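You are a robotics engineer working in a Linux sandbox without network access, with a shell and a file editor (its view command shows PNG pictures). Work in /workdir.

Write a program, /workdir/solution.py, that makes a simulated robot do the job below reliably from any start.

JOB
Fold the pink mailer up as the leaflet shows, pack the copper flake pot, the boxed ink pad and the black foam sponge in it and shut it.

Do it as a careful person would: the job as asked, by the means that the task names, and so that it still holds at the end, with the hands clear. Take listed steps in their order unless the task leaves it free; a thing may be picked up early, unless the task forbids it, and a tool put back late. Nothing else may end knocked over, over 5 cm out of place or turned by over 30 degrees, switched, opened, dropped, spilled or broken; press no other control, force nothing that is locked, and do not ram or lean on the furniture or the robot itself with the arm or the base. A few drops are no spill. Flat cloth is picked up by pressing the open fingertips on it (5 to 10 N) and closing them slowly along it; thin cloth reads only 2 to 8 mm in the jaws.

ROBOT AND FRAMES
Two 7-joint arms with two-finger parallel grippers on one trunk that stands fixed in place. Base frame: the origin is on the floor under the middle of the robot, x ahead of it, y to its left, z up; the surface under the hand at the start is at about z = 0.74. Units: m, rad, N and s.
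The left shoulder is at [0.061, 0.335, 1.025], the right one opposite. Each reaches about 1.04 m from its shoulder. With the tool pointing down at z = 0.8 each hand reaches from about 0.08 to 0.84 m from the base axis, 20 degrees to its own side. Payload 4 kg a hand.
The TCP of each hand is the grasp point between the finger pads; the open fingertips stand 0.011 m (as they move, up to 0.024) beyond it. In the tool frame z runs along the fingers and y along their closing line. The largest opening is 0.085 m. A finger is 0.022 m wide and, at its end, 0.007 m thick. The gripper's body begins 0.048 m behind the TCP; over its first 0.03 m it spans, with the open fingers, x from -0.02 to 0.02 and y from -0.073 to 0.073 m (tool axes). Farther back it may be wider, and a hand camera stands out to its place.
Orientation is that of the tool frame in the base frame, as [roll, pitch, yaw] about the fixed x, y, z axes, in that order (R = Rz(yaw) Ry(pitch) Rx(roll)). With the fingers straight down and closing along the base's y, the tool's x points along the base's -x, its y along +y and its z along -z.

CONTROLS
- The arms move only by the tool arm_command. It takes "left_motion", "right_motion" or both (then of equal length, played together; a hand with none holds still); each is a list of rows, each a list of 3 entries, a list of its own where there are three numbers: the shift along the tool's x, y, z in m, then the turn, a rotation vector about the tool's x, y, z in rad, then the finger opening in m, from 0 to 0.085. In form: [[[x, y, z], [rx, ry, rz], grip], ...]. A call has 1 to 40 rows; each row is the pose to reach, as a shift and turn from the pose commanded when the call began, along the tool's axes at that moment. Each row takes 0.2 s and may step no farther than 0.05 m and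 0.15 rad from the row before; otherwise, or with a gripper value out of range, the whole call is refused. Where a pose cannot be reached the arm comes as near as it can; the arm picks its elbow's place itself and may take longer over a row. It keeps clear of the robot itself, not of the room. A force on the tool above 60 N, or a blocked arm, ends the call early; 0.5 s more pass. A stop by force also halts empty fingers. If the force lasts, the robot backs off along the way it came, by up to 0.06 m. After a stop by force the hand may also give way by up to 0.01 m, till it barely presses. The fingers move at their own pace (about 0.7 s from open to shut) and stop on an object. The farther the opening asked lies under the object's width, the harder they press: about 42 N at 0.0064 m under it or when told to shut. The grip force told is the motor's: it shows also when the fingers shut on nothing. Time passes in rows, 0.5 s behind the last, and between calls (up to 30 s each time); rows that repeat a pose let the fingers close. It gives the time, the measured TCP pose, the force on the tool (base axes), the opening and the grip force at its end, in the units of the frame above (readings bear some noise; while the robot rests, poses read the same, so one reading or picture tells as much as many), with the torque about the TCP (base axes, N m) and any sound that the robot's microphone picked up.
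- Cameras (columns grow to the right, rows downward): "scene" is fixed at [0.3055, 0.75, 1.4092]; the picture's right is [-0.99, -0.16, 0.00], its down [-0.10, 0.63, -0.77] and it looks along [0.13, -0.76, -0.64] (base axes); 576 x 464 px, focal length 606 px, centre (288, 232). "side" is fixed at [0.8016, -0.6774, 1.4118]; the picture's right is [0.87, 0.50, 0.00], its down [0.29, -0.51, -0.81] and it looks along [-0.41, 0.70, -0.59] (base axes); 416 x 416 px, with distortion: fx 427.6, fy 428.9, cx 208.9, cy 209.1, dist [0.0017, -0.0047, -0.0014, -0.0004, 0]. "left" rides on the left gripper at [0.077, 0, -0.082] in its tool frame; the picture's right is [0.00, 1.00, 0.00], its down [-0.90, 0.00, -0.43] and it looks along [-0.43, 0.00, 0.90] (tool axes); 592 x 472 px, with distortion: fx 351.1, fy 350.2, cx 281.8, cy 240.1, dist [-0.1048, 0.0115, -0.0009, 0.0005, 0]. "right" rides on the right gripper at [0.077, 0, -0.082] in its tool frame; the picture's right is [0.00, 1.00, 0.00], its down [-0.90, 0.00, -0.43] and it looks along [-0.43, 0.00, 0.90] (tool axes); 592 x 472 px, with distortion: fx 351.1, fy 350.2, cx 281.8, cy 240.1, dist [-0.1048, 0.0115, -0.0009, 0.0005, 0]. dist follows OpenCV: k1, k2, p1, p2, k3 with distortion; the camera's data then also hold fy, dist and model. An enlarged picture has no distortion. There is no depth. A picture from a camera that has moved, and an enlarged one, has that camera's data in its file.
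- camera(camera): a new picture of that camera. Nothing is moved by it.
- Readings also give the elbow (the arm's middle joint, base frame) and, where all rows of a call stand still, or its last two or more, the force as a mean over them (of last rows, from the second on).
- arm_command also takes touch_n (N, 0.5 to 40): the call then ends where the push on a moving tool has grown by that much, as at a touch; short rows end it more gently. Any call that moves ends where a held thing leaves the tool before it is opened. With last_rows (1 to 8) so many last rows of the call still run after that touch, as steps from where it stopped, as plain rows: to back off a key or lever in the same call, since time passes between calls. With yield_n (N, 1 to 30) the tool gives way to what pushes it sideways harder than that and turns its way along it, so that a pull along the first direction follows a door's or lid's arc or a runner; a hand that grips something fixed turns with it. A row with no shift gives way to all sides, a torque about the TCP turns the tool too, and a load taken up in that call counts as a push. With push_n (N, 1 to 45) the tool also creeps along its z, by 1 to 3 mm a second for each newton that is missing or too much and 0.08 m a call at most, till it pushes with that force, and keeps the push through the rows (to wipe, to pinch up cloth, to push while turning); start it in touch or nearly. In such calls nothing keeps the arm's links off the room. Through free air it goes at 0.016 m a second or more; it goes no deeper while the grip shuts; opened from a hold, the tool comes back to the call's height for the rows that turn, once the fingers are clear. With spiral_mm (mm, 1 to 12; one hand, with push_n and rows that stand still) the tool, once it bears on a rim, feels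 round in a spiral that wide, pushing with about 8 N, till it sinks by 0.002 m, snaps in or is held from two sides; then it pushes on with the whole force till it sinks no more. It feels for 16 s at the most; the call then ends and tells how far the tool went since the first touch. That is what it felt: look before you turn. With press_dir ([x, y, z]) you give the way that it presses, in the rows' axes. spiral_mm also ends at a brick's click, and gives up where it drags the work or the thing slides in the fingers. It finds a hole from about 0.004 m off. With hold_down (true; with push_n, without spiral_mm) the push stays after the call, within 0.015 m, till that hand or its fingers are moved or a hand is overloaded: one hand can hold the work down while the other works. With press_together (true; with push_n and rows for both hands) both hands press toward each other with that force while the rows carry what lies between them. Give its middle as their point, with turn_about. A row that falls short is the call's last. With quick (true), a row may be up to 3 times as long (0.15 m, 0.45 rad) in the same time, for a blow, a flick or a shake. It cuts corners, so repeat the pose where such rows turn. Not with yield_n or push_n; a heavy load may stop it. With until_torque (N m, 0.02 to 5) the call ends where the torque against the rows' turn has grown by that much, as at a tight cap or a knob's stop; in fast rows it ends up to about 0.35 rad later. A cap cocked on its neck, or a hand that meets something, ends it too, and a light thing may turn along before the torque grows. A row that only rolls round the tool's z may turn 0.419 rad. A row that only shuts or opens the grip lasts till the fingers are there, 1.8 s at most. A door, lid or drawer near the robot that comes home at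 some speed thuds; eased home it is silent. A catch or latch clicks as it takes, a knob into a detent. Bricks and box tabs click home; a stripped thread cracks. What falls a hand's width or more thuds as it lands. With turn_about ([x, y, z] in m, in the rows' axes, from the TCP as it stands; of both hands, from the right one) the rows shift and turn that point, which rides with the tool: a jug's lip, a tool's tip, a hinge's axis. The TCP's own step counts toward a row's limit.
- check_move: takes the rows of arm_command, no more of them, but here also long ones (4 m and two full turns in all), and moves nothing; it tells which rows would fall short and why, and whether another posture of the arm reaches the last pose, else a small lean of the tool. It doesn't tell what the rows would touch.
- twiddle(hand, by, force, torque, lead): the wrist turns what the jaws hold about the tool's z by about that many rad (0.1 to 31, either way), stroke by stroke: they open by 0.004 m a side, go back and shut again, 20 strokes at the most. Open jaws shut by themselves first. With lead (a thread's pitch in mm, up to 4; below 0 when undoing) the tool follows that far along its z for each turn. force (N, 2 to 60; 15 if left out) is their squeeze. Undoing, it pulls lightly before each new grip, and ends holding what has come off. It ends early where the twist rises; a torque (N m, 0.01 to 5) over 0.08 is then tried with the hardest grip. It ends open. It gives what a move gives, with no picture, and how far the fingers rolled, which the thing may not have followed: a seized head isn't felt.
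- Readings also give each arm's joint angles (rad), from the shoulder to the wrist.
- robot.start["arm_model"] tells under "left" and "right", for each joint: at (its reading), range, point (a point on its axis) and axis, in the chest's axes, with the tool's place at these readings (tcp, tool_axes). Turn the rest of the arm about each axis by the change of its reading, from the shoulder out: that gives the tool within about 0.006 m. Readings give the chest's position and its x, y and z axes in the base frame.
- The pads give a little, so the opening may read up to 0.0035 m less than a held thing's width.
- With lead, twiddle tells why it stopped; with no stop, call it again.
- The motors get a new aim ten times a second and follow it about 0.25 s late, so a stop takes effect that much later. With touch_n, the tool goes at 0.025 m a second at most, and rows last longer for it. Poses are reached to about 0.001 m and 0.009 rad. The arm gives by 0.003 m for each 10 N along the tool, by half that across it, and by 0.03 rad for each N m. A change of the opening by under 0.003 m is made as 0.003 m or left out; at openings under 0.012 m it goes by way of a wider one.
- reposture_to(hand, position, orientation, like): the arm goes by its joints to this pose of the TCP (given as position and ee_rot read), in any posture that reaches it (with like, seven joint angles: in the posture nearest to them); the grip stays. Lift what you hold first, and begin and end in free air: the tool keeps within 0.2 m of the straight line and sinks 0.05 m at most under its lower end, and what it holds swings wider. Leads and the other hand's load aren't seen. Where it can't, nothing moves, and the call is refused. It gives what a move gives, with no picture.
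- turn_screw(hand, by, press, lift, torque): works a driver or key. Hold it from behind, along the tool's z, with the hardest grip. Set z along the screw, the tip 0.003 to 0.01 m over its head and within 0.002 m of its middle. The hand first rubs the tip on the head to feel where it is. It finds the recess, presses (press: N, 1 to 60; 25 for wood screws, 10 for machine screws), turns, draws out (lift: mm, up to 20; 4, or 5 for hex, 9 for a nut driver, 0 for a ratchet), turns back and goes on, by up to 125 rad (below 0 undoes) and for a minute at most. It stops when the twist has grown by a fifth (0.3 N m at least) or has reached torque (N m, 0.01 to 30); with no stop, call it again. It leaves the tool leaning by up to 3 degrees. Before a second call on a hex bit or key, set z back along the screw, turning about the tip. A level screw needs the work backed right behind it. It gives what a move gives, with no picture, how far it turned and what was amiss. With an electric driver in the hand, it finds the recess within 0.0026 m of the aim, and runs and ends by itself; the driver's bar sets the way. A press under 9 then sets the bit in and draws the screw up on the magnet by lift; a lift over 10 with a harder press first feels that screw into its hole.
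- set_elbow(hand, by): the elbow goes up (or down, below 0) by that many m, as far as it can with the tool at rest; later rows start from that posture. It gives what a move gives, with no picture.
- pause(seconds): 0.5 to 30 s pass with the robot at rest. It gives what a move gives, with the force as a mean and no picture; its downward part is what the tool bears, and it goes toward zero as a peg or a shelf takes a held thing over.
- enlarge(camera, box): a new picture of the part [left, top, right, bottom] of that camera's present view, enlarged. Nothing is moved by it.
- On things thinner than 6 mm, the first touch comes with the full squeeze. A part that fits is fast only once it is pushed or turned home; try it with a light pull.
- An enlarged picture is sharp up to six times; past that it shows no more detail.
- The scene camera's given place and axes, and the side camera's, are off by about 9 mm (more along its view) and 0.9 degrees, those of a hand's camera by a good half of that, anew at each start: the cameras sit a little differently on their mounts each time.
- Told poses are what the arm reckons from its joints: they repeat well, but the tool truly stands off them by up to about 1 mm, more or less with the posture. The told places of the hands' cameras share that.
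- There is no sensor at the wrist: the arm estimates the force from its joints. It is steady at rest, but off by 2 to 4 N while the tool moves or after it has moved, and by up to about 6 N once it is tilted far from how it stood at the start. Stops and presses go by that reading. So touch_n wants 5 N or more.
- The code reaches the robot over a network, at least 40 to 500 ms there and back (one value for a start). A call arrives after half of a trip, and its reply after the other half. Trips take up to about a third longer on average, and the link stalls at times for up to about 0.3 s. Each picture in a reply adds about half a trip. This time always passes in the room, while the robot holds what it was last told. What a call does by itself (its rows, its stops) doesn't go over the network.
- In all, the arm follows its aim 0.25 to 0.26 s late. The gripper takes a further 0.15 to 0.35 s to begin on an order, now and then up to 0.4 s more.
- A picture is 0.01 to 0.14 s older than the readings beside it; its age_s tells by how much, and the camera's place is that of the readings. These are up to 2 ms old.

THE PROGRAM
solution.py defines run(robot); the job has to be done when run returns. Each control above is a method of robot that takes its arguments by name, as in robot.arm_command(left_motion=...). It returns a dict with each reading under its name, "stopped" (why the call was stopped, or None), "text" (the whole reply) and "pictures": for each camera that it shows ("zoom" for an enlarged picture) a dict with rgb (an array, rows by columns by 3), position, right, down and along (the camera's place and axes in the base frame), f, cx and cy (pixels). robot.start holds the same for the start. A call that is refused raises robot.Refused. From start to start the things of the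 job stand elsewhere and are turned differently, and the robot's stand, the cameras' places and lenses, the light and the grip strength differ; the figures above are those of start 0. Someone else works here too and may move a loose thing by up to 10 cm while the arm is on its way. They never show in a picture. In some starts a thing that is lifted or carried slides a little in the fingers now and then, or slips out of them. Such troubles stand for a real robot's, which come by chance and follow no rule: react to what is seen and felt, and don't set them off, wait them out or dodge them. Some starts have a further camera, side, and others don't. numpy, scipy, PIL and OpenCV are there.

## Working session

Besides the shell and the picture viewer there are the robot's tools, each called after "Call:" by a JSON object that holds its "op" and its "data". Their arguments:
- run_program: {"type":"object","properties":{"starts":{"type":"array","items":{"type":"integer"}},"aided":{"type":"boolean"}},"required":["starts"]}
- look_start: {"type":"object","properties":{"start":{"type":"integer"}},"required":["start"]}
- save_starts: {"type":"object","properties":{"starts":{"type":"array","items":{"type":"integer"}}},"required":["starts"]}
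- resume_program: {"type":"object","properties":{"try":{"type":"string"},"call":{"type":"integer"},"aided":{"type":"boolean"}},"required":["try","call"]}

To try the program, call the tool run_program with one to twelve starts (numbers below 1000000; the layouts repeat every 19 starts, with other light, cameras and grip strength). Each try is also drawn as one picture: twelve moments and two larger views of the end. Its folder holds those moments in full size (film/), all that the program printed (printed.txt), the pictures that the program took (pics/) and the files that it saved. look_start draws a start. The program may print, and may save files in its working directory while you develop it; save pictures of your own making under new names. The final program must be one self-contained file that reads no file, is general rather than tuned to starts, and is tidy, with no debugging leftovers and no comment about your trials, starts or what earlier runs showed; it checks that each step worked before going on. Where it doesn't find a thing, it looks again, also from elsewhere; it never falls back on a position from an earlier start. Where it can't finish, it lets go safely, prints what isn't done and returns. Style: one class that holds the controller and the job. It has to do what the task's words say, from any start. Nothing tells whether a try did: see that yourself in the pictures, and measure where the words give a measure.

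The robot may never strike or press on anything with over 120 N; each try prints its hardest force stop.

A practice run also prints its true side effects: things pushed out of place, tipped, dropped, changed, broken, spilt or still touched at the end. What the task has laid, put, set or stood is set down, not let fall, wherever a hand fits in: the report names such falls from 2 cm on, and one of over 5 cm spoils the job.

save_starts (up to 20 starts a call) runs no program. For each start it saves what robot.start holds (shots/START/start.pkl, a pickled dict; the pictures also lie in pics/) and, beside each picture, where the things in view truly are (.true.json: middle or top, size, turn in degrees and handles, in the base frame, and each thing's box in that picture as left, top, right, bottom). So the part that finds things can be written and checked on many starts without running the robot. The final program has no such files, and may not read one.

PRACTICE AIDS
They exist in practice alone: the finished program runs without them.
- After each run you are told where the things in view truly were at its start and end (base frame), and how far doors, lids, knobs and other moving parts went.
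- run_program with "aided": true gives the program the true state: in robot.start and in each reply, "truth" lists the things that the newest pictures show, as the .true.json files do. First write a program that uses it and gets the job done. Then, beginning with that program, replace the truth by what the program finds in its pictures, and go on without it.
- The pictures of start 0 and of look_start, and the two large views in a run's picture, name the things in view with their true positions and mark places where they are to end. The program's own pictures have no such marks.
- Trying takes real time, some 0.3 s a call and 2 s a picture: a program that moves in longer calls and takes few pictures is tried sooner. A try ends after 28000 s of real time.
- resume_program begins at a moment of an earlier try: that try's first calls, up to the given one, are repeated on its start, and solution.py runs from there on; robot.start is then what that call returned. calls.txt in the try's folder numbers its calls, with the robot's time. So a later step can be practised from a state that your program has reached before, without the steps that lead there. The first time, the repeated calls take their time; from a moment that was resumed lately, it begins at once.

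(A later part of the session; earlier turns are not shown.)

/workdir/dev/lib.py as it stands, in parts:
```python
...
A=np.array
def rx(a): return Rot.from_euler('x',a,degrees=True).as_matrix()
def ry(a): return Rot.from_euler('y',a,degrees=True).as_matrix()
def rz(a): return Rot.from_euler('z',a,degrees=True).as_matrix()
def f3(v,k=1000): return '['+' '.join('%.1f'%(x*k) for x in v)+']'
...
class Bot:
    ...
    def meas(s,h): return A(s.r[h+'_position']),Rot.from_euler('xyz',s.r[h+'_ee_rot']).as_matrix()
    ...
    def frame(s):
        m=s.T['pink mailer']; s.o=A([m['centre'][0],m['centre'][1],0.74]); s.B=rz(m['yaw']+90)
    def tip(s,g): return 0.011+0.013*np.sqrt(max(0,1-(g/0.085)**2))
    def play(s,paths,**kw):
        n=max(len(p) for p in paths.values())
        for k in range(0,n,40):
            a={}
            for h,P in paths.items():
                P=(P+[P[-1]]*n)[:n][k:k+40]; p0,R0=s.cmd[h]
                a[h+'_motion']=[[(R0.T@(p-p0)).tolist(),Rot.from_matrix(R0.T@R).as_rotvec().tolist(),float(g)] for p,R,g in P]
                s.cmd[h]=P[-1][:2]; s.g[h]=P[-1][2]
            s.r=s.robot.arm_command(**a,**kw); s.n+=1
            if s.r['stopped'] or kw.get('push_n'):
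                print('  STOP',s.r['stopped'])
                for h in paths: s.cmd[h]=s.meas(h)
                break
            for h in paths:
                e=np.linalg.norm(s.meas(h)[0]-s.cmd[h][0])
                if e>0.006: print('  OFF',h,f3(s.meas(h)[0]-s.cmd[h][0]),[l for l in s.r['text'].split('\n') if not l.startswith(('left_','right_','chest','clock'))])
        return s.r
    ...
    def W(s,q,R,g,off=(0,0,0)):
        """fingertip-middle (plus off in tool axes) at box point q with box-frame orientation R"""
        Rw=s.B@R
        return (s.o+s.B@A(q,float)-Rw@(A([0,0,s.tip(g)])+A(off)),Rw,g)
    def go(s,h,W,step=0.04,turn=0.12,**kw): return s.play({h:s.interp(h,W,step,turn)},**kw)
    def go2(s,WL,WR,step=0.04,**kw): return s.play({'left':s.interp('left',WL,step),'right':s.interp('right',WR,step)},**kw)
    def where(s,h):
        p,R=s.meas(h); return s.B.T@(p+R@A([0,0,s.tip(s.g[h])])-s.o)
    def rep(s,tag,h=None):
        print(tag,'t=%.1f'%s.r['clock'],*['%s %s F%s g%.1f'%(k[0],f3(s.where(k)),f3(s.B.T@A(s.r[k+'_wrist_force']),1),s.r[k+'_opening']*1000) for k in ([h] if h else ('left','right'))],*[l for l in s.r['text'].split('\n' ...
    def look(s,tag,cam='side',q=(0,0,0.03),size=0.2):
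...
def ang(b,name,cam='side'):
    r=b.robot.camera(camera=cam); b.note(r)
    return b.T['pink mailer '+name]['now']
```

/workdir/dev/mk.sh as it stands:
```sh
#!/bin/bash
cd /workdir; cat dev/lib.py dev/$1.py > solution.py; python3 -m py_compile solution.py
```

Call:
{"op": "run_program", "data": {"starts": [8], "aided": true}}

```text
start 8: the program ran to its end; ended at 55 s after 60 calls; force stops 0; side effects: order box is still touched; picture: runs/007_start8/film.png
truly, at the start (base frame, m): pink mailer middle [0.376, 0.015, 0.741], turned -89.0 degrees; copper flake pot middle [0.301, 0.36, 0.756], turned 168.0 degrees; pink mailer inside top [0.38, 0.015, 0.743], turned -89.0 degrees; boxed ink pad middle [0.312, -0.302, 0.751], turned -135.0 degrees; black foam sponge middle [0.442, -0.252, 0.749]; pink mailer right inner wall middle [0.381, -0.179, 0.741], turned to 0.0 degrees (shut 90.0, open 0.0); pink mailer right back ear middle [0.466, -0.098, 0.741], turned to 0.0 degrees (shut 90.0, open 0.0); pink mailer right wall top middle [0.38, -0.145, 0.741], turned to 0.0 degrees (shut 90.0, open 0.0); pink mailer right lid wing middle [0.554, -0.086, 0.741], turned to 0.0 degrees (shut 90.0, open 0.0); pink mailer right outer wall middle [0.379, -0.11, 0.741], turned to -0.0 degrees (shut 90.0, open 0.0); pink mailer left back ear middle [0.46, 0.132, 0.741], turned to 0.0 degrees (shut 90.0, open 0.0); pink mailer left wall top middle [0.372, 0.175, 0.741], turned to 0.0 degrees (shut 90.0, open 0.0); pink mailer left outer wall middle [0.373, 0.14, 0.741], turned to -0.0 degrees (shut 90.0, open 0.0); pink mailer left inner wall middle [0.371, 0.209, 0.741], turned to 0.0 degrees (shut 90.0, open 0.0); pink mailer right front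 ear middle [0.292, -0.102, 0.741], turned to -0.0 degrees (shut 90.0, open 0.0); pink mailer left lid wing middle [0.548, 0.125, 0.741], turned to 0.0 degrees (shut 90.0, open 0.0)
truly, at the end (base frame, m): pink mailer middle [0.38, 0.014, 0.741], turned -88.0 degrees; copper flake pot middle [0.301, 0.36, 0.756], turned 168.0 degrees; pink mailer inside top [0.384, 0.014, 0.743], turned -88.0 degrees; boxed ink pad middle [0.312, -0.302, 0.751], turned -135.0 degrees; black foam sponge middle [0.442, -0.252, 0.749]; pink mailer back wall middle [0.468, 0.018, 0.742], turned to 0.0 degrees (shut 90.0, open 0.0); pink mailer front wall middle [0.292, 0.011, 0.742], turned to 0.7 degrees (shut 90.0, open 0.0); pink mailer right front ear middle [0.298, -0.104, 0.742], turned to 0.0 degrees (shut 90.0, open 0.0); pink mailer right outer wall middle [0.385, -0.111, 0.742], turned to 0.0 degrees (shut 90.0, open 0.0); pink mailer left outer wall middle [0.375, 0.139, 0.742], turned to 0.0 degrees (shut 90.0, open 0.0); pink mailer right back ear middle [0.471, -0.097, 0.742], turned to 0.0 degrees (shut 90.0, open 0.0); pink mailer left back ear middle [0.462, 0.133, 0.742], turned to 0.0 degrees (shut 90.0, open 0.0); pink mailer lid middle [0.554, 0.021, 0.742], turned to -0.0 degrees (shut 90.0, open 0.0); pink mailer right wall top middle [0.386, -0.146, 0.742], turned to -0.0 degrees (shut 90.0, open 0.0); pink mailer left front ear middle [0.289, 0.126, 0.742], turned to 0.0 degrees (shut 90.0, open 0.0); pink mailer left wall top middle [0.373, 0.174, 0.742], turned to -0.0 degrees (shut 90.0, open 0.0)
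truly, parts that move: pink mailer right inner wall turns from 90 (shut) to 0 (open) degrees: 0 at the start, 0 to 0 on the way, 0 at the end; pink mailer right back ear turns from 90 (shut) to 0 (open) degrees: 0 at the start, 0 to 0 on the way, 0 at the end; pink mailer right wall top turns from 90 (shut) to 0 (open) degrees: 0 at the start, 0 to 0 on the way, -0 at the end; pink mailer right lid wing turns from 90 (shut) to 0 (open) degrees: 0 at the start, 0 to 0 on the way, 0 at the end; pink mailer right outer wall turns from 90 (shut) to 0 (open) degrees: -0 at the start, -0 to -0 on the way, 0 at the end; pink mailer left back ear turns from 90 (shut) to 0 (open) degrees: 0 at the start, 0 to 0 on the way, 0 at the end; pink mailer left wall top turns from 90 (shut) to 0 (open) degrees: 0 at the start, 0 to 0 on the way, -0 at the end; pink mailer left outer wall turns from 90 (shut) to 0 (open) degrees: -0 at the start, -0 to -0 on the way, 0 at the end
  OFF left [-0.1 -0.8 8.7] ["left joints allow a turn about the tool's z of: [1.396, -4.712]"]
hold t=5.7 l [24.3 -0.8 4.6] F[-2.8 1.5 16.8] g85.7
pre t=8.1 l [25.3 -1.4 4.5] F[-0.9 0.3 14.6] g85.9 r [-129.3 -29.9 0.2] F[-5.5 0.0 4.6] g0.0
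3 0.6 [-128.1 -30.4 1.4] [-4.4 0.5 0.6]
5 2.5 [-128.1 -30.2 3.3] [-4.9 0.9 -0.7]
7 3.5 [-128.0 -30.3 4.6] [-5.4 1.0 -1.3]
10 1.0 [-123.8 -30.1 8.5] [-1.3 0.8 -0.6]
14 1.0 [-122.8 -30.2 12.9] [-1.7 1.5 0.1]
20 1.0 [-120.6 -30.2 18.1] [-2.0 0.8 -0.3]
30 1.0 [-116.4 -30.0 26.9] [-2.6 0.1 0.1]
    30 B=0 F=1 Lbe=0 Lfe=0 Lo=0 Lt=-0 lid=-0 Rbe=0 Rfe=0 Ro=0 Rt=-0 ([0.378, 0.015, 0.741], -88.0, 0)
    rel B=0 F=1 Lbe=0 Lfe=0 Lo=0 Lt=-0 lid=-0 Rbe=0 Rfe=0 Ro=0 Rt=-0 ([0.378, 0.015, 0.741], -88.0, 0)
pre t=24.5 l [26.5 -1.4 4.2] F[0.8 -0.6 13.6] g85.9 r [-127.8 -30.3 0.2] F[-5.9 0.4 4.9] g0.0
3 1.7 [-127.8 -30.2 1.0] [-5.1 0.9 -0.5]
5 2.9 [-127.2 -30.6 3.1] [-4.6 1.2 -1.1]
7 4.0 [-127.3 -30.6 4.7] [-5.1 0.2 -2.0]
10 0.8 [-123.0 -29.8 8.6] [-1.3 -0.6 -1.0]
14 0.8 [-122.1 -30.3 12.8] [-1.2 0.1 1.0]
20 0.8 [-119.4 -30.0 18.8] [-1.0 0.7 0.1]
30 0.8 [-115.2 -29.8 26.8] [-1.3 -0.4 -1.3]
    30 B=0 F=1 Lbe=0 Lfe=0 Lo=0 Lt=-0 lid=-0 Rbe=0 Rfe=0 Ro=0 Rt=-0 ([0.379, 0.014, 0.741], -88.0, 0)
    rel B=0 F=1 Lbe=0 Lfe=0 Lo=0 Lt=-0 lid=-0 Rbe=0 Rfe=0 Ro=0 Rt=-0 ([0.379, 0.014, 0.741], -88.0, 0)
pre t=40.9 l [26.8 -1.4 4.2] F[1.6 -0.9 13.5] g85.9 r [-126.7 -29.9 -0.1] F[-7.1 -0.3 3.2] g0.0
3 1.5 [-127.0 -30.0 1.1] [-6.3 0.8 -1.8]
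5 2.5 [-126.4 -30.4 3.0] [-7.4 0.1 -2.7]
7 3.8 [-126.4 -30.5 4.5] [-7.8 -0.2 -2.6]
10 0.7 [-121.7 -29.7 8.2] [0.5 0.1 -1.0]
14 0.7 [-121.2 -30.4 12.7] [0.9 1.9 0.0]
20 0.7 [-118.9 -30.6 17.7] [0.1 1.5 -0.5]
30 0.7 [-114.7 -29.9 26.8] [0.3 0.2 -0.5]
    30 B=0 F=1 Lbe=0 Lfe=0 Lo=0 Lt=-0 lid=-0 Rbe=0 Rfe=0 Ro=0 Rt=-0 ([0.38, 0.014, 0.741], -88.0, 0)
    rel B=0 F=1 Lbe=0 Lfe=0 Lo=0 Lt=-0 lid=-0 Rbe=0 Rfe=0 Ro=0 Rt=-0 ([0.38, 0.014, 0.741], -88.0, 0)
```

```bash
cd /workdir; cat > dev/e1.py <<'E'
def exp(b):
    b.frame(); b.B=rz(1.5)
    RL=rx(-15)@rz(90)@D
    if b.cmd['left'][1][0,0]<0: pass
    RL=rx(-15)@rz(-90)@D
    b.go('left',[b.W([0.0,0.05,0.05],RL,0.085,(0.011,0,0))])
    b.go('left',[b.W([0.0,0.05,0.008],RL,0.085,(0.011,0,0))])
    b.go('left',[b.W([0.0,0.05,-0.005],RL,0.085,(0.011,0,0))]*3); b.rep('hold','left')
    for name,R,g,off in (('back',D,0,(0,0.007,0)),('pad',rx(5)@D,0.085,(0,-0.0425,0))):
        z0=-0.001+(0.0006 if name=='pad' else 0)
        def at(a,r,dz=0): return b.W([0,-0.0935-r*np.cos(np.radians(a)),dz+z0+r*np.sin(np.radians(a))],R,g,off)
        b.go('right',[at(0,0.137,0.04),at(0,0.137,0.01)]);b.go('right',[at(0,0.137)]); b.rep('dn','right')
        b.go('right',[at(0,0.128)]); b.rep('pre')
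        b.look(name,'side',(0,-0.2,0.02),0.06)
        for a in (1.5,2.5,3.5,5,7,10,15,20):
            b.go('right',[at(a,0.128-0.002*a/20)]); print(a,ang(b,'right outer wall'),b.T['pink mailer right wall top']['now'],b.T['pink mailer right inner wall']['now'],f3(b.where('right')),f3(b.r['right_wrist_force'],1))
        b.look('20','side',(0,-0.2,0.02),0.1)
        b.go('right',[at(20,0.15)])
        b.look('rel','side',(0,-0.2,0.02),0.1)
        if b.T['pink mailer right outer wall']['now']>4: break
E
dev/mk.sh e1
```

```text
(no output)
```

Call:
{"op": "run_program", "data": {"starts": [8], "aided": true}}

```text
start 8: the program ran to its end; ended at 48 s after 49 calls; force stops 0; side effects: order box is still touched; picture: runs/008_start8/film.png
truly, at the start (base frame, m): pink mailer middle [0.376, 0.015, 0.741], turned -89.0 degrees; copper flake pot middle [0.301, 0.36, 0.756], turned 168.0 degrees; pink mailer inside top [0.38, 0.015, 0.743], turned -89.0 degrees; boxed ink pad middle [0.312, -0.302, 0.751], turned -135.0 degrees; black foam sponge middle [0.442, -0.252, 0.749]; pink mailer right inner wall middle [0.381, -0.179, 0.741], turned to 0.0 degrees (shut 90.0, open 0.0); pink mailer right back ear middle [0.466, -0.098, 0.741], turned to 0.0 degrees (shut 90.0, open 0.0); pink mailer right wall top middle [0.38, -0.145, 0.741], turned to 0.0 degrees (shut 90.0, open 0.0); pink mailer right lid wing middle [0.554, -0.086, 0.741], turned to 0.0 degrees (shut 90.0, open 0.0); pink mailer right outer wall middle [0.379, -0.11, 0.741], turned to -0.0 degrees (shut 90.0, open 0.0); pink mailer left back ear middle [0.46, 0.132, 0.741], turned to 0.0 degrees (shut 90.0, open 0.0); pink mailer left wall top middle [0.372, 0.175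, 0.741], turned to 0.0 degrees (shut 90.0, open 0.0); pink mailer left outer wall middle [0.373, 0.14, 0.741], turned to -0.0 degrees (shut 90.0, open 0.0); pink mailer left inner wall middle [0.371, 0.209, 0.741], turned to 0.0 degrees (shut 90.0, open 0.0); pink mailer right front ear middle [0.292, -0.102, 0.741], turned to -0.0 degrees (shut 90.0, open 0.0); pink mailer left lid wing middle [0.548, 0.125, 0.741], turned to 0.0 degrees (shut 90.0, open 0.0)
truly, at the end (base frame, m): pink mailer middle [0.376, 0.015, 0.741], turned -89.0 degrees; copper flake pot middle [0.301, 0.36, 0.756], turned 168.0 degrees; pink mailer inside top [0.38, 0.015, 0.743], turned -89.0 degrees; boxed ink pad middle [0.312, -0.302, 0.751], turned -135.0 degrees; black foam sponge middle [0.442, -0.252, 0.749]; pink mailer right inner wall middle [0.381, -0.179, 0.742], turned to 0.3 degrees (shut 90.0, open 0.0); pink mailer right wall top middle [0.38, -0.145, 0.742], turned to 0.1 degrees (shut 90.0, open 0.0); pink mailer left outer wall middle [0.373, 0.14, 0.742], turned to 0.0 degrees (shut 90.0, open 0.0); pink mailer right outer wall middle [0.379, -0.11, 0.742], turned to 0.4 degrees (shut 90.0, open 0.0); pink mailer front wall middle [0.289, 0.013, 0.742], turned to 0.0 degrees (shut 90.0, open 0.0); pink mailer back wall middle [0.464, 0.017, 0.741], turned to 0.0 degrees (shut 90.0, open 0.0); pink mailer left front ear middle [0.287, 0.128, 0.742], turned to 0.0 degrees (shut 90.0, open 0.0); pink mailer left back ear middle [0.46, 0.132, 0.742], turned to 0.0 degrees (shut 90.0, open 0.0); pink mailer left wall top middle [0.372, 0.175, 0.742], turned to -0.0 degrees (shut 90.0, open 0.0); pink mailer right back ear middle [0.466, -0.098, 0.742], turned to 0.0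 degrees (shut 90.0, open 0.0); pink mailer right front ear middle [0.292, -0.102, 0.742], turned to 0.0 degrees (shut 90.0, open 0.0)
truly, parts that move: pink mailer right inner wall turns from 90 (shut) to 0 (open) degrees: 0 at the start, 0 to 9.8 on the way, 0.3 at the end; pink mailer right back ear turns from 90 (shut) to 0 (open) degrees: 0 at the start, 0 to 0 on the way, 0 at the end; pink mailer right wall top turns from 90 (shut) to 0 (open) degrees: 0 at the start, -0.1 to 10.4 on the way, 0.1 at the end; pink mailer right lid wing turns from 90 (shut) to 0 (open) degrees: 0 at the start, 0 to 0 on the way, 0 at the end; pink mailer right outer wall turns from 90 (shut) to 0 (open) degrees: -0 at the start, -0 to 9.5 on the way, 0.4 at the end; pink mailer left back ear turns from 90 (shut) to 0 (open) degrees: 0 at the start, 0 to 0 on the way, 0 at the end; pink mailer left wall top turns from 90 (shut) to 0 (open) degrees: 0 at the start, 0 to 0 on the way, -0 at the end; pink mailer left outer wall turns from 90 (shut) to 0 (open) degrees: -0 at the start, -0 to -0 on the way, 0 at the end
  OFF left [-0.3 0.1 6.8] ["left joints allow a turn about the tool's z of: [0.175, -6.283]"]
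hold t=6.4 l [-0.3 39.5 4.7] F[1.1 2.9 17.9] g85.7
dn t=10.5 r [0.3 -238.2 0.1] F[-2.9 -1.0 1.8] g0.0
pre t=11.6 l [-0.3 39.4 4.7] F[1.1 2.8 18.0] g85.7 r [0.5 -230.4 0.1] F[-1.8 -0.4 3.2] g0.0
    back B=0 F=0 Lbe=0 Lfe=0 Lo=0 Lt=-0 Rbe=-0 Rfe=-0 Ri=0 Ro=-0 Rt=-0 ([0.376, 0.015, 0.741], -89.0, 0)
1.5 0.7 0.1 0.0 [0.6 -229.4 1.8] [-1.9 -1.3 -0.1]
2.5 1.1 0.8 0.7 [0.8 -229.1 4.4] [-1.8 -3.0 -0.1]
3.5 1.5 1.4 1.2 [0.5 -229.0 6.6] [-0.8 -2.4 0.4]
5 2.4 2.1 1.9 [0.6 -229.0 10.1] [-2.1 -2.3 -0.2]
7 3.3 3.3 3.1 [0.6 -228.2 14.9] [-3.3 -2.7 -0.3]
10 4.7 4.9 4.5 [0.6 -227.1 21.3] [-0.9 -3.7 -0.8]
15 7.3 7.3 6.8 [0.6 -224.0 32.2] [-1.8 -3.4 -0.3]
20 9.1 10.4 9.8 [0.5 -220.0 42.3] [-1.5 -2.2 0.1]
    20 B=0 F=0 Lbe=0 Lfe=0 Lo=0 Lt=-0 Rbe=-0 Rfe=0 Ri=10 Ro=9 Rt=10 ([0.376, 0.015, 0.741], -89.0, 0)
    rel B=-0 F=0 Lbe=0 Lfe=0 Li=-0 Lo=0 Lt=-0 Rbe=-0 Ri=0 Ro=0 Rt=0 ([0.376, 0.015, 0.741], -89.0, 0)
dn t=30.7 r [0.7 -188.6 4.1] F[-2.1 -0.9 0.4] g85.2
pre t=31.8 l [-0.2 39.4 4.7] F[1.2 2.6 17.9] g85.7 r [0.6 -180.8 3.8] F[-1.2 -2.7 2.0] g85.2
    pad B=-0 F=0 Lbe=0 Lfe=0 Lo=0 Lt=-0 Rbe=0 Rfe=0 Ri=0 Ro=0 Rt=-0 ([0.376, 0.015, 0.741], -89.0, 0)
1.5 0.9 0.3 0.2 [0.6 -180.8 6.4] [-0.8 -1.8 -1.4]
2.5 1.4 0.7 0.6 [0.5 -180.3 8.1] [0.0 -1.5 -1.3]
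3.5 1.9 1.2 1.1 [0.5 -180.5 10.3] [0.5 -1.4 -1.2]
5 2.2 2.4 2.2 [0.7 -180.1 14.2] [0.8 -2.9 -0.5]
7 3.1 3.7 3.4 [0.5 -179.5 18.8] [0.9 -2.8 -0.1]
10 5.2 4.4 4.1 [0.2 -178.3 25.1] [0.3 -2.5 -0.3]
15 6.4 8.0 7.6 [0.3 -175.2 35.5] [0.5 -4.3 0.4]
20 9.5 10.2 9.6 [-0.0 -171.1 46.7] [-1.1 -2.1 -0.1]
    20 B=0 F=0 Lbe=0 Lfe=0 Lo=0 Lt=-0 Rbe=0 Rfe=0 Ri=10 Ro=10 Rt=10 ([0.376, 0.015, 0.741], -89.0, 0)
    rel B=0 F=0 Lbe=0 Lfe=0 Lo=0 Lt=-0 Rbe=0 Rfe=0 Ri=0 Ro=0 Rt=0 ([0.376, 0.015, 0.741], -89.0, 0)
```

```bash
cd /workdir; ls runs
```

```text
002_start8
003_start8
004_start8
005_start8
006_start8
007_start8
008_start8
```

View /workdir/runs/008_start8/sheet0.jpg

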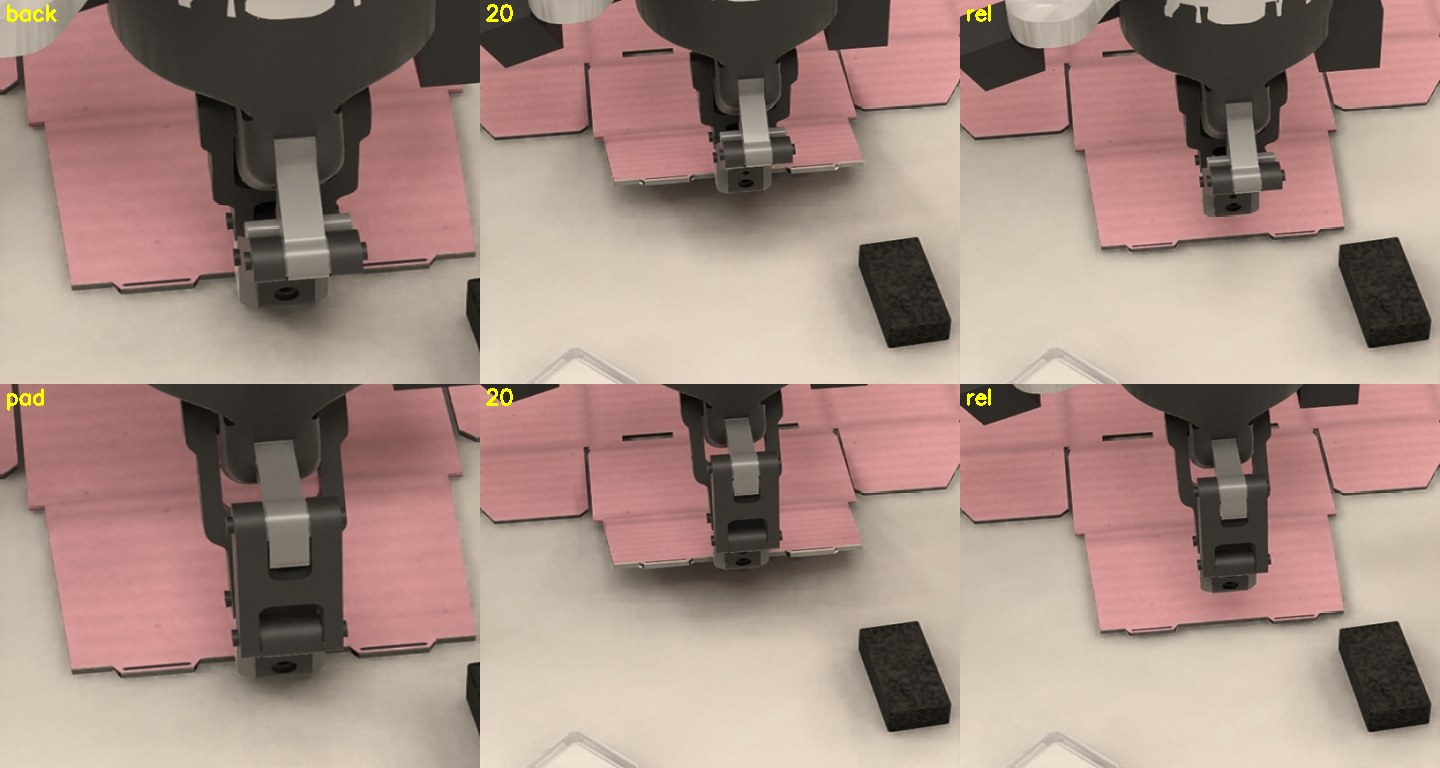

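```bash
cd /workdir; cat > dev/e1.py <<'E'
def exp(b):
    b.frame(); b.B=rz(1.5)
    RL=ry(15)@D
    RR=rz(90)@D
    b.go2([b.W([0.045,0.045,0.05],RL,0.085,(-0.011,0,0))],[b.W([-0.135,-0.05,0.05],RR,0)])
    b.go2([b.W([0.045,0.045,0.008],RL,0.085,(-0.011,0,0))],[b.W([-0.135,-0.05,0.008],RR,0)])
    b.go('left',[b.W([0.045,0.045,-0.005],RL,0.085,(-0.011,0,0))]*3); b.rep('hold','left')
    def at(a,r,R=RR): return b.W([-0.0565-r*np.cos(np.radians(a)),-0.05,-0.001+r*np.sin(np.radians(a))],R,0,(0,-0.007,0))
    b.go('right',[at(0,0.068)])
    b.go('right',[at(0,0.0585)]); b.rep('pre')
    for a in (5,10,20,30,45):
        b.go('right',[at(a,0.0585-0.003*a/30)]); print(a,ang(b,'front wall'),f3(b.where('right')),f3(b.r['right_wrist_force'],1))
    b.look('45','side',(-0.06,-0.05,0.03),0.12)
    b.go('right',[at(45,0.08),at(15,0.08)])
    print('rel',ang(b,'front wall'))
    if b.T['pink mailer front wall']['now']<8: return
    b.go('right',[at(5,0.08),at(5,0.05)])
    for top in (60,90,110,130,150):
        b.go('right',[at(a,0.05) for a in range(top-50,top+1,10)]); a1=ang(b,'front wall'); b.rep('top')
        if top in (90,150): b.look(str(top),'side',(-0.06,-0.05,0.03),0.12)
        b.go('right',[at(a,0.05) for a in range(top,top-51,-10)]); a2=ang(b,'front wall')
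        b.robot.pause(seconds=20); print(top,'held',a1,'released',a2,'after 20s',ang(b,'front wall'))
    b.look('end','side',(-0.06,-0.05,0.03),0.12)
E
dev/mk.sh e1
```

```text
(no output)
```

Call:
{"op": "run_program", "data": {"starts": [8], "aided": true}}

```text
start 8: the program ran to its end; ended at 20 s after 18 calls; force stops 0; side effects: order box is still touched; picture: runs/009_start8/film.png
truly, at the start (base frame, m): pink mailer middle [0.376, 0.015, 0.741], turned -89.0 degrees; copper flake pot middle [0.301, 0.36, 0.756], turned 168.0 degrees; pink mailer inside top [0.38, 0.015, 0.743], turned -89.0 degrees; boxed ink pad middle [0.312, -0.302, 0.751], turned -135.0 degrees; black foam sponge middle [0.442, -0.252, 0.749]; pink mailer right inner wall middle [0.381, -0.179, 0.741], turned to 0.0 degrees (shut 90.0, open 0.0); pink mailer right back ear middle [0.466, -0.098, 0.741], turned to 0.0 degrees (shut 90.0, open 0.0); pink mailer right wall top middle [0.38, -0.145, 0.741], turned to 0.0 degrees (shut 90.0, open 0.0); pink mailer right lid wing middle [0.554, -0.086, 0.741], turned to 0.0 degrees (shut 90.0, open 0.0); pink mailer right outer wall middle [0.379, -0.11, 0.741], turned to -0.0 degrees (shut 90.0, open 0.0); pink mailer left back ear middle [0.46, 0.132, 0.741], turned to 0.0 degrees (shut 90.0, open 0.0); pink mailer left wall top middle [0.372, 0.175, 0.741], turned to 0.0 degrees (shut 90.0, open 0.0); pink mailer left outer wall middle [0.373, 0.14, 0.741], turned to -0.0 degrees (shut 90.0, open 0.0); pink mailer left inner wall middle [0.371, 0.209, 0.741], turned to 0.0 degrees (shut 90.0, open 0.0); pink mailer right front ear middle [0.292, -0.102, 0.741], turned to -0.0 degrees (shut 90.0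, open 0.0); pink mailer left lid wing middle [0.548, 0.125, 0.741], turned to 0.0 degrees (shut 90.0, open 0.0)
truly, at the end (base frame, m): pink mailer middle [0.384, 0.014, 0.741], turned -86.0 degrees; copper flake pot middle [0.301, 0.36, 0.756], turned 168.0 degrees; pink mailer inside top [0.388, 0.014, 0.743], turned -86.0 degrees; boxed ink pad middle [0.312, -0.302, 0.751], turned -135.0 degrees; black foam sponge middle [0.442, -0.252, 0.749]; pink mailer back wall middle [0.472, 0.02, 0.741], turned to 0.0 degrees (shut 90.0, open 0.0); pink mailer front wall middle [0.296, 0.009, 0.742], turned to 0.2 degrees (shut 90.0, open 0.0); pink mailer left back ear middle [0.463, 0.134, 0.742], turned to 0.1 degrees (shut 90.0, open 0.0); pink mailer left outer wall middle [0.376, 0.139, 0.742], turned to 0.2 degrees (shut 90.0, open 0.0); pink mailer right front ear middle [0.305, -0.106, 0.742], turned to 0.1 degrees (shut 90.0, open 0.0); pink mailer left wall top middle [0.374, 0.174, 0.742], turned to -0.0 degrees (shut 90.0, open 0.0); pink mailer left front ear middle [0.29, 0.123, 0.742], turned to 0.1 degrees (shut 90.0, open 0.0); pink mailer lid middle [0.558, 0.025, 0.742], turned to 0.2 degrees (shut 90.0, open 0.0); pink mailer left lid wing middle [0.552, 0.13, 0.742], turned to 0.0 degrees (shut 90.0, open 0.0); pink mailer left inner wall middle [0.372, 0.208, 0.742], turned to -0.0 degrees (shut 90.0, open 0.0); pink mailer right back ear middle [0.478, -0.095, 0.742], turned to 0.0 degrees (shut 90.0, open 0.0)
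truly, parts that move: pink mailer right inner wall turns from 90 (shut) to 0 (open) degrees: 0 at the start, 0 to 0 on the way, 0 at the end; pink mailer right back ear turns from 90 (shut) to 0 (open) degrees: 0 at the start, 0 to 0 on the way, 0 at the end; pink mailer right wall top turns from 90 (shut) to 0 (open) degrees: 0 at the start, 0 to 0 on the way, 0 at the end; pink mailer right lid wing turns from 90 (shut) to 0 (open) degrees: 0 at the start, 0 to 0 on the way, 0 at the end; pink mailer right outer wall turns from 90 (shut) to 0 (open) degrees: -0 at the start, -0 to 1.2 on the way, 1.2 at the end; pink mailer left back ear turns from 90 (shut) to 0 (open) degrees: 0 at the start, 0 to 0.1 on the way, 0.1 at the end; pink mailer left wall top turns from 90 (shut) to 0 (open) degrees: 0 at the start, 0 to 0 on the way, -0 at the end; pink mailer left outer wall turns from 90 (shut) to 0 (open) degrees: -0 at the start, -0 to 1.4 on the way, 0.2 at the end
  OFF left [0.8 -0.5 6.9] ["left joints allow a turn about the tool's z of: [1.396, -5.585]"]
hold t=6.5 l [35.2 44.5 4.8] F[-1.0 0.2 11.8] g85.7
pre t=8.7 l [35.2 44.5 4.8] F[-0.8 0.0 11.6] g85.7 r [-125.1 -50.0 0.0] F[-8.0 1.1 3.2] g0.0
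5 2.8 [-123.7 -50.9 3.1] [-6.0 -1.8 -0.2]
10 4.5 [-122.6 -51.5 7.8] [-7.1 -1.7 -0.7]
20 6.1 [-120.8 -51.8 17.0] [-8.5 -3.1 -0.7]
30 8.9 [-116.4 -52.9 24.9] [-10.1 -3.4 -0.5]
  OFF right [-6.1 -4.3 -1.5] ["right joints allow a turn about the tool's z of: [6.283, -0.349]"]
45 13.1 [-108.1 -54.4 35.7] [-12.9 -4.8 1.7]
    45 B=7 F=13 Lbe=0 Lfe=0 Li=-0 Lw=0 Lo=1 Lt=-0 lid=0 Rfe=0 Ro=1 ([0.386, 0.015, 0.748], -86.0, 7)
rel 0.2
```

View /workdir/runs/009_start8/sheet0.jpg

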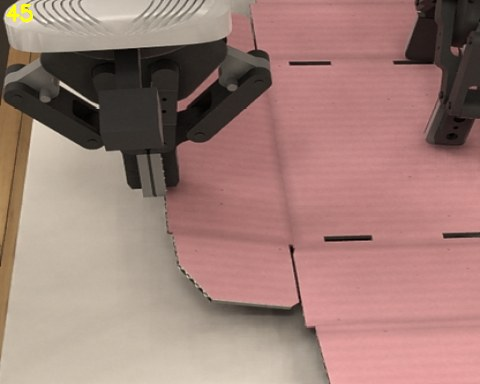

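```bash
cd /workdir; sed -i 's/\[0.045,0.045,/[0.012,0.04,/g; s/0.0585-0.003\*a\/30/0.0595-0.001*a\/30/; s/at(0,0.0585)/at(0,0.0595)/; s/(60,90,110,130,150)/(60,90,110,130)/; s/(90,150)/(90,130)/' dev/e1.py; dev/mk.sh e1
```

```text
(no output)
```

Call:
{"op": "run_program", "data": {"starts": [8], "aided": true}}

```text
start 8: the program ran to its end; ended at 20 s after 18 calls; force stops 0; side effects: order box is still touched; picture: runs/010_start8/film.png
truly, at the start (base frame, m): pink mailer middle [0.376, 0.015, 0.741], turned -89.0 degrees; copper flake pot middle [0.301, 0.36, 0.756], turned 168.0 degrees; pink mailer inside top [0.38, 0.015, 0.743], turned -89.0 degrees; boxed ink pad middle [0.312, -0.302, 0.751], turned -135.0 degrees; black foam sponge middle [0.442, -0.252, 0.749]; pink mailer right inner wall middle [0.381, -0.179, 0.741], turned to 0.0 degrees (shut 90.0, open 0.0); pink mailer right back ear middle [0.466, -0.098, 0.741], turned to 0.0 degrees (shut 90.0, open 0.0); pink mailer right wall top middle [0.38, -0.145, 0.741], turned to 0.0 degrees (shut 90.0, open 0.0); pink mailer right lid wing middle [0.554, -0.086, 0.741], turned to 0.0 degrees (shut 90.0, open 0.0); pink mailer right outer wall middle [0.379, -0.11, 0.741], turned to -0.0 degrees (shut 90.0, open 0.0); pink mailer left back ear middle [0.46, 0.132, 0.741], turned to 0.0 degrees (shut 90.0, open 0.0); pink mailer left wall top middle [0.372, 0.175, 0.741], turned to 0.0 degrees (shut 90.0, open 0.0); pink mailer left outer wall middle [0.373, 0.14, 0.741], turned to -0.0 degrees (shut 90.0, open 0.0); pink mailer left inner wall middle [0.371, 0.209, 0.741], turned to 0.0 degrees (shut 90.0, open 0.0); pink mailer right front ear middle [0.292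, -0.102, 0.741], turned to -0.0 degrees (shut 90.0, open 0.0); pink mailer left lid wing middle [0.548, 0.125, 0.741], turned to 0.0 degrees (shut 90.0, open 0.0)
truly, at the end (base frame, m): pink mailer middle [0.377, 0.015, 0.741], turned -88.0 degrees; copper flake pot middle [0.301, 0.36, 0.756], turned 168.0 degrees; pink mailer inside top [0.381, 0.015, 0.743], turned -88.0 degrees; boxed ink pad middle [0.312, -0.302, 0.751], turned -135.0 degrees; black foam sponge middle [0.442, -0.252, 0.749]; pink mailer front wall middle [0.289, 0.013, 0.742], turned to 0.6 degrees (shut 90.0, open 0.0); pink mailer left outer wall middle [0.373, 0.14, 0.742], turned to 0.0 degrees (shut 90.0, open 0.0); pink mailer back wall middle [0.465, 0.017, 0.742], turned to 0.0 degrees (shut 90.0, open 0.0); pink mailer right front ear middle [0.293, -0.102, 0.742], turned to -0.0 degrees (shut 90.0, open 0.0); pink mailer left back ear middle [0.46, 0.132, 0.742], turned to 0.0 degrees (shut 90.0, open 0.0); pink mailer left front ear middle [0.287, 0.127, 0.742], turned to -0.0 degrees (shut 90.0, open 0.0); pink mailer left wall top middle [0.372, 0.175, 0.742], turned to -0.0 degrees (shut 90.0, open 0.0); pink mailer left inner wall middle [0.371, 0.209, 0.742], turned to -0.0 degrees (shut 90.0, open 0.0); pink mailer right outer wall middle [0.38, -0.11, 0.742], turned to 0.0 degrees (shut 90.0, open 0.0); pink mailer lid middle [0.551, 0.02, 0.742], turned to -0.0 degrees (shut 90.0, open 0.0); pink mailer right back ear middle [0.467, -0.097, 0.742], turned to 0.0 degrees (shut 90.0, open 0.0)
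truly, parts that move: pink mailer right inner wall turns from 90 (shut) to 0 (open) degrees: 0 at the start, 0 to 0 on the way, 0 at the end; pink mailer right back ear turns from 90 (shut) to 0 (open) degrees: 0 at the start, 0 to 0 on the way, 0 at the end; pink mailer right wall top turns from 90 (shut) to 0 (open) degrees: 0 at the start, 0 to 0 on the way, -0 at the end; pink mailer right lid wing turns from 90 (shut) to 0 (open) degrees: 0 at the start, 0 to 0 on the way, 0 at the end; pink mailer right outer wall turns from 90 (shut) to 0 (open) degrees: -0 at the start, -0 to -0 on the way, 0 at the end; pink mailer left back ear turns from 90 (shut) to 0 (open) degrees: 0 at the start, 0 to 0 on the way, 0 at the end; pink mailer left wall top turns from 90 (shut) to 0 (open) degrees: 0 at the start, 0 to 0 on the way, -0 at the end; pink mailer left outer wall turns from 90 (shut) to 0 (open) degrees: -0 at the start, -0 to -0 on the way, 0 at the end
  OFF left [-0.3 -0.2 6.9] ["left joints allow a turn about the tool's z of: [1.571, -5.585]"]
hold t=6.5 l [1.2 39.8 4.8] F[-1.6 1.5 14.0] g85.7
pre t=8.8 l [1.2 39.8 4.8] F[-1.6 1.4 13.9] g85.7 r [-125.2 -50.2 -0.1] F[-7.0 -0.3 2.5] g0.0
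5 3.1 [-124.3 -50.6 3.4] [-5.8 -0.2 -0.8]
10 0.6 [-121.1 -49.9 9.2] [-1.6 2.2 1.0]
20 0.6 [-119.2 -49.9 19.6] [-1.8 -0.1 1.0]
30 0.6 [-113.8 -50.0 28.5] [-1.5 0.4 0.6]
45 0.6 [-104.7 -50.3 40.7] [-1.3 1.7 1.1]
    45 B=0 F=1 Lbe=0 Lfe=0 Li=-0 Lo=0 Lt=-0 lid=-0 Rfe=-0 Ro=0 Rt=-0 ([0.377, 0.015, 0.741], -88.0, 0)
rel 0.6
```

```bash
cd /workdir; cat > dev/e1.py <<'E'
def exp(b):
    b.frame(); b.B=rz(1.5)
    RL=ry(15)@D
    RR=ry(-5)@rz(90)@D; g=0.06
    def at(a,r,R=RR,dz=0): return b.W([-0.0565-r*np.cos(np.radians(a)),-0.05,dz-0.0004+r*np.sin(np.radians(a))],R,g,(0,g/2,0))
    b.go2([b.W([0.012,0.04,0.05],RL,0.085,(-0.011,0,0))],[at(0,0.068,dz=0.05)])
    b.go2([b.W([0.012,0.04,0.008],RL,0.085,(-0.011,0,0))],[at(0,0.068,dz=0.008)])
    b.go('left',[b.W([0.012,0.04,-0.008],RL,0.085,(-0.011,0,0))]*3); b.rep('hold','left')
    b.go('right',[at(0,0.068)]);b.rep('dn','right')
    b.go('right',[at(0,0.059)]); b.rep('pre')
    for a in (5,10,15,20,30,40,50):
        b.go('right',[at(a,0.059-0.001*a/30)]); print(a,ang(b,'front wall'),f3(b.where('right')),f3(b.r['right_wrist_force'],1))
    b.look('50','side',(-0.06,-0.05,0.03),0.12)
    b.go('right',[at(50,0.08),at(15,0.08)])
    print('rel',ang(b,'front wall'))
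    if b.T['pink mailer front wall']['now']<8: return
    b.go('right',[at(5,0.08),at(5,0.05)])
    for top in (60,90,110,130):
        b.go('right',[at(a,0.05) for a in range(top-50,top+1,10)]); a1=ang(b,'front wall'); b.rep('top')
        if top in (90,130): b.look(str(top),'side',(-0.06,-0.05,0.03),0.12)
        b.go('right',[at(a,0.05) for a in range(top,top-51,-10)]); a2=ang(b,'front wall')
        b.robot.pause(seconds=20); print(top,'held',a1,'released',a2,'after 20s',ang(b,'front wall'))
    b.look('end','side',(-0.06,-0.05,0.03),0.12)
E
sed -i "s/if e>0.006: print/if e>0.012: print/" dev/lib.py; dev/mk.sh e1
```

```text
(no output)
```

Call:
{"op": "run_program", "data": {"starts": [8], "aided": true}}

```text
start 8: the program ran to its end; ended at 25 s after 22 calls; force stops 0; side effects: order box is still touched; picture: runs/011_start8/film.png
truly, at the start (base frame, m): pink mailer middle [0.376, 0.015, 0.741], turned -89.0 degrees; copper flake pot middle [0.301, 0.36, 0.756], turned 168.0 degrees; pink mailer inside top [0.38, 0.015, 0.743], turned -89.0 degrees; boxed ink pad middle [0.312, -0.302, 0.751], turned -135.0 degrees; black foam sponge middle [0.442, -0.252, 0.749]; pink mailer right inner wall middle [0.381, -0.179, 0.741], turned to 0.0 degrees (shut 90.0, open 0.0); pink mailer right back ear middle [0.466, -0.098, 0.741], turned to 0.0 degrees (shut 90.0, open 0.0); pink mailer right wall top middle [0.38, -0.145, 0.741], turned to 0.0 degrees (shut 90.0, open 0.0); pink mailer right lid wing middle [0.554, -0.086, 0.741], turned to 0.0 degrees (shut 90.0, open 0.0); pink mailer right outer wall middle [0.379, -0.11, 0.741], turned to -0.0 degrees (shut 90.0, open 0.0); pink mailer left back ear middle [0.46,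 0.132, 0.741], turned to 0.0 degrees (shut 90.0, open 0.0); pink mailer left wall top middle [0.372, 0.175, 0.741], turned to 0.0 degrees (shut 90.0, open 0.0); pink mailer left outer wall middle [0.373, 0.14, 0.741], turned to -0.0 degrees (shut 90.0, open 0.0); pink mailer left inner wall middle [0.371, 0.209, 0.741], turned to 0.0 degrees (shut 90.0, open 0.0); pink mailer right front ear middle [0.292, -0.102, 0.741], turned to -0.0 degrees (shut 90.0, open 0.0); pink mailer left lid wing middle [0.548, 0.125, 0.741], turned to 0.0 degrees (shut 90.0, open 0.0)
truly, at the end (base frame, m): pink mailer middle [0.376, 0.015, 0.741], turned -89.0 degrees; copper flake pot middle [0.301, 0.36, 0.756], turned 168.0 degrees; pink mailer inside top [0.38, 0.015, 0.743], turned -89.0 degrees; boxed ink pad middle [0.312, -0.302, 0.751], turned -135.0 degrees; black foam sponge middle [0.442, -0.252, 0.749]; pink mailer front wall middle [0.289, 0.013, 0.741], turned to 0.0 degrees (shut 90.0, open 0.0); pink mailer right front ear middle [0.292, -0.102, 0.742], turned to 0.0 degrees (shut 90.0, open 0.0); pink mailer left outer wall middle [0.373, 0.14, 0.741], turned to 0.0 degrees (shut 90.0, open 0.0); pink mailer back wall middle [0.464, 0.017, 0.741], turned to 0.0 degrees (shut 90.0, open 0.0); pink mailer left back ear middle [0.46, 0.132, 0.741], turned to 0.0 degrees (shut 90.0, open 0.0); pink mailer left front ear middle [0.287, 0.128, 0.741], turned to 0.0 degrees (shut 90.0, open 0.0); pink mailer left wall top middle [0.372, 0.175, 0.742], turned to -0.0 degrees (shut 90.0, open 0.0); pink mailer right outer wall middle [0.379, -0.11, 0.741], turned to 0.0 degrees (shut 90.0, open 0.0); pink mailer left inner wall middle [0.372, 0.209, 0.742], turned to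 -0.0 degrees (shut 90.0, open 0.0); pink mailer right wall top middle [0.38, -0.145, 0.741], turned to -0.0 degrees (shut 90.0, open 0.0); pink mailer lid middle [0.551, 0.019, 0.741], turned to -0.0 degrees (shut 90.0, open 0.0)
truly, parts that move: pink mailer right inner wall turns from 90 (shut) to 0 (open) degrees: 0 at the start, 0 to 0 on the way, -0 at the end; pink mailer right back ear turns from 90 (shut) to 0 (open) degrees: 0 at the start, 0 to 0 on the way, 0 at the end; pink mailer right wall top turns from 90 (shut) to 0 (open) degrees: 0 at the start, 0 to 0 on the way, -0 at the end; pink mailer right lid wing turns from 90 (shut) to 0 (open) degrees: 0 at the start, 0 to 0 on the way, 0 at the end; pink mailer right outer wall turns from 90 (shut) to 0 (open) degrees: -0 at the start, -0 to -0 on the way, 0 at the end; pink mailer left back ear turns from 90 (shut) to 0 (open) degrees: 0 at the start, 0 to 0 on the way, 0 at the end; pink mailer left wall top turns from 90 (shut) to 0 (open) degrees: 0 at the start, 0 to 0 on the way, -0 at the end; pink mailer left outer wall turns from 90 (shut) to 0 (open) degrees: -0 at the start, -0 to -0 on the way, 0 at the end
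hold t=7.3 l [1.0 39.8 4.6] F[-4.4 3.0 19.4] g85.7
dn t=8.4 r [-94.8 -50.0 2.2] F[-0.8 -0.2 0.1] g60.5
pre t=9.6 l [1.1 39.8 4.6] F[-4.4 3.0 19.1] g85.7 r [-86.1 -49.6 4.2] F[-3.1 -0.5 3.5] g60.7
5 0.0 [-84.6 -50.5 7.4] [-1.5 -0.3 -0.4]
10 0.0 [-84.4 -50.9 12.9] [-1.0 0.5 -0.7]
15 0.0 [-83.7 -49.5 17.8] [-1.3 2.0 -1.2]
20 0.0 [-81.1 -50.1 22.6] [-2.1 1.9 -0.3]
30 0.0 [-77.5 -49.9 31.5] [-1.9 0.8 -0.5]
40 0.0 [-71.1 -50.2 39.7] [-2.2 -0.1 -0.4]
50 0.0 [-64.0 -50.2 47.0] [-1.5 -0.2 -0.6]
    50 B=0 F=0 Lbe=0 Lfe=0 Li=-0 Lo=0 Lt=-0 Rfe=0 Ri=-0 Ro=0 Rt=-0 ([0.376, 0.015, 0.741], -89.0, 0)
rel 0.0
```

```bash
cd /workdir; cat > dev/e2.py <<'E'
def exp(b):
    b.o=A([0.55,0,0.74]); b.B=np.eye(3)
    def touch(R,g):
        # lowest model corner at z
        def Wz(y,z):
            cs=[R@A([x,s*(g/2+d),b.tip(g)]) for x in(-.011,.011) for s in(-1,1) for d in (0,.007)]
            c=min(cs,key=lambda c:c[2])
            return (b.o+A([0,y,z])-c,R,g)
        b.go2([Wz(0.38,0.012)]*4,[Wz(-0.40,0.012)]*4)
        b.go2([Wz(0.38,-0.005)],[Wz(-0.40,-0.005)],step=0.006)
        out=[]
        for h in('left','right'):
            p,Rm=b.meas(h); out.append('%.1f (model %.1f) Fz %.0f'%((p[2]-0.74)*1000,(Wz(0,0)[0][2]-.74)*1000,b.r[h+'_wrist_force'][2]))
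        b.go2([Wz(0.38,0.012)],[Wz(-0.40,0.012)])
        return out
    for g in (0.085,0.07,0.055,0.04,0.02,0): print('g',g,touch(D,g))
    for a in (10,25,45,-25): print('about y closed',a,touch(ry(-a)@D,0))
    for a in (10,25,-25): print('about x closed',a,touch(rx(a)@D,0))
    for a in (5,10,25): print('about x open60',a,touch(rx(a)@D,0.06))
    # finger profile seen by the other hand
    b.go2([(A([0.5,0.16,0.95]),rx(-70)@rz(-90)@D,0.0)],[(A([0.5,-0.03,0.86]),rz(90)@D,0.03)])
    r=b.robot.camera(camera='left'); b.shots.append(cv2.resize(r['pictures']['left']['rgb'],(480,384)))
    pickle.dump((r['pictures']['left'],b.meas('right')),open('prof.pkl','wb'))
E
dev/mk.sh e2
```

```text
(no output)
```

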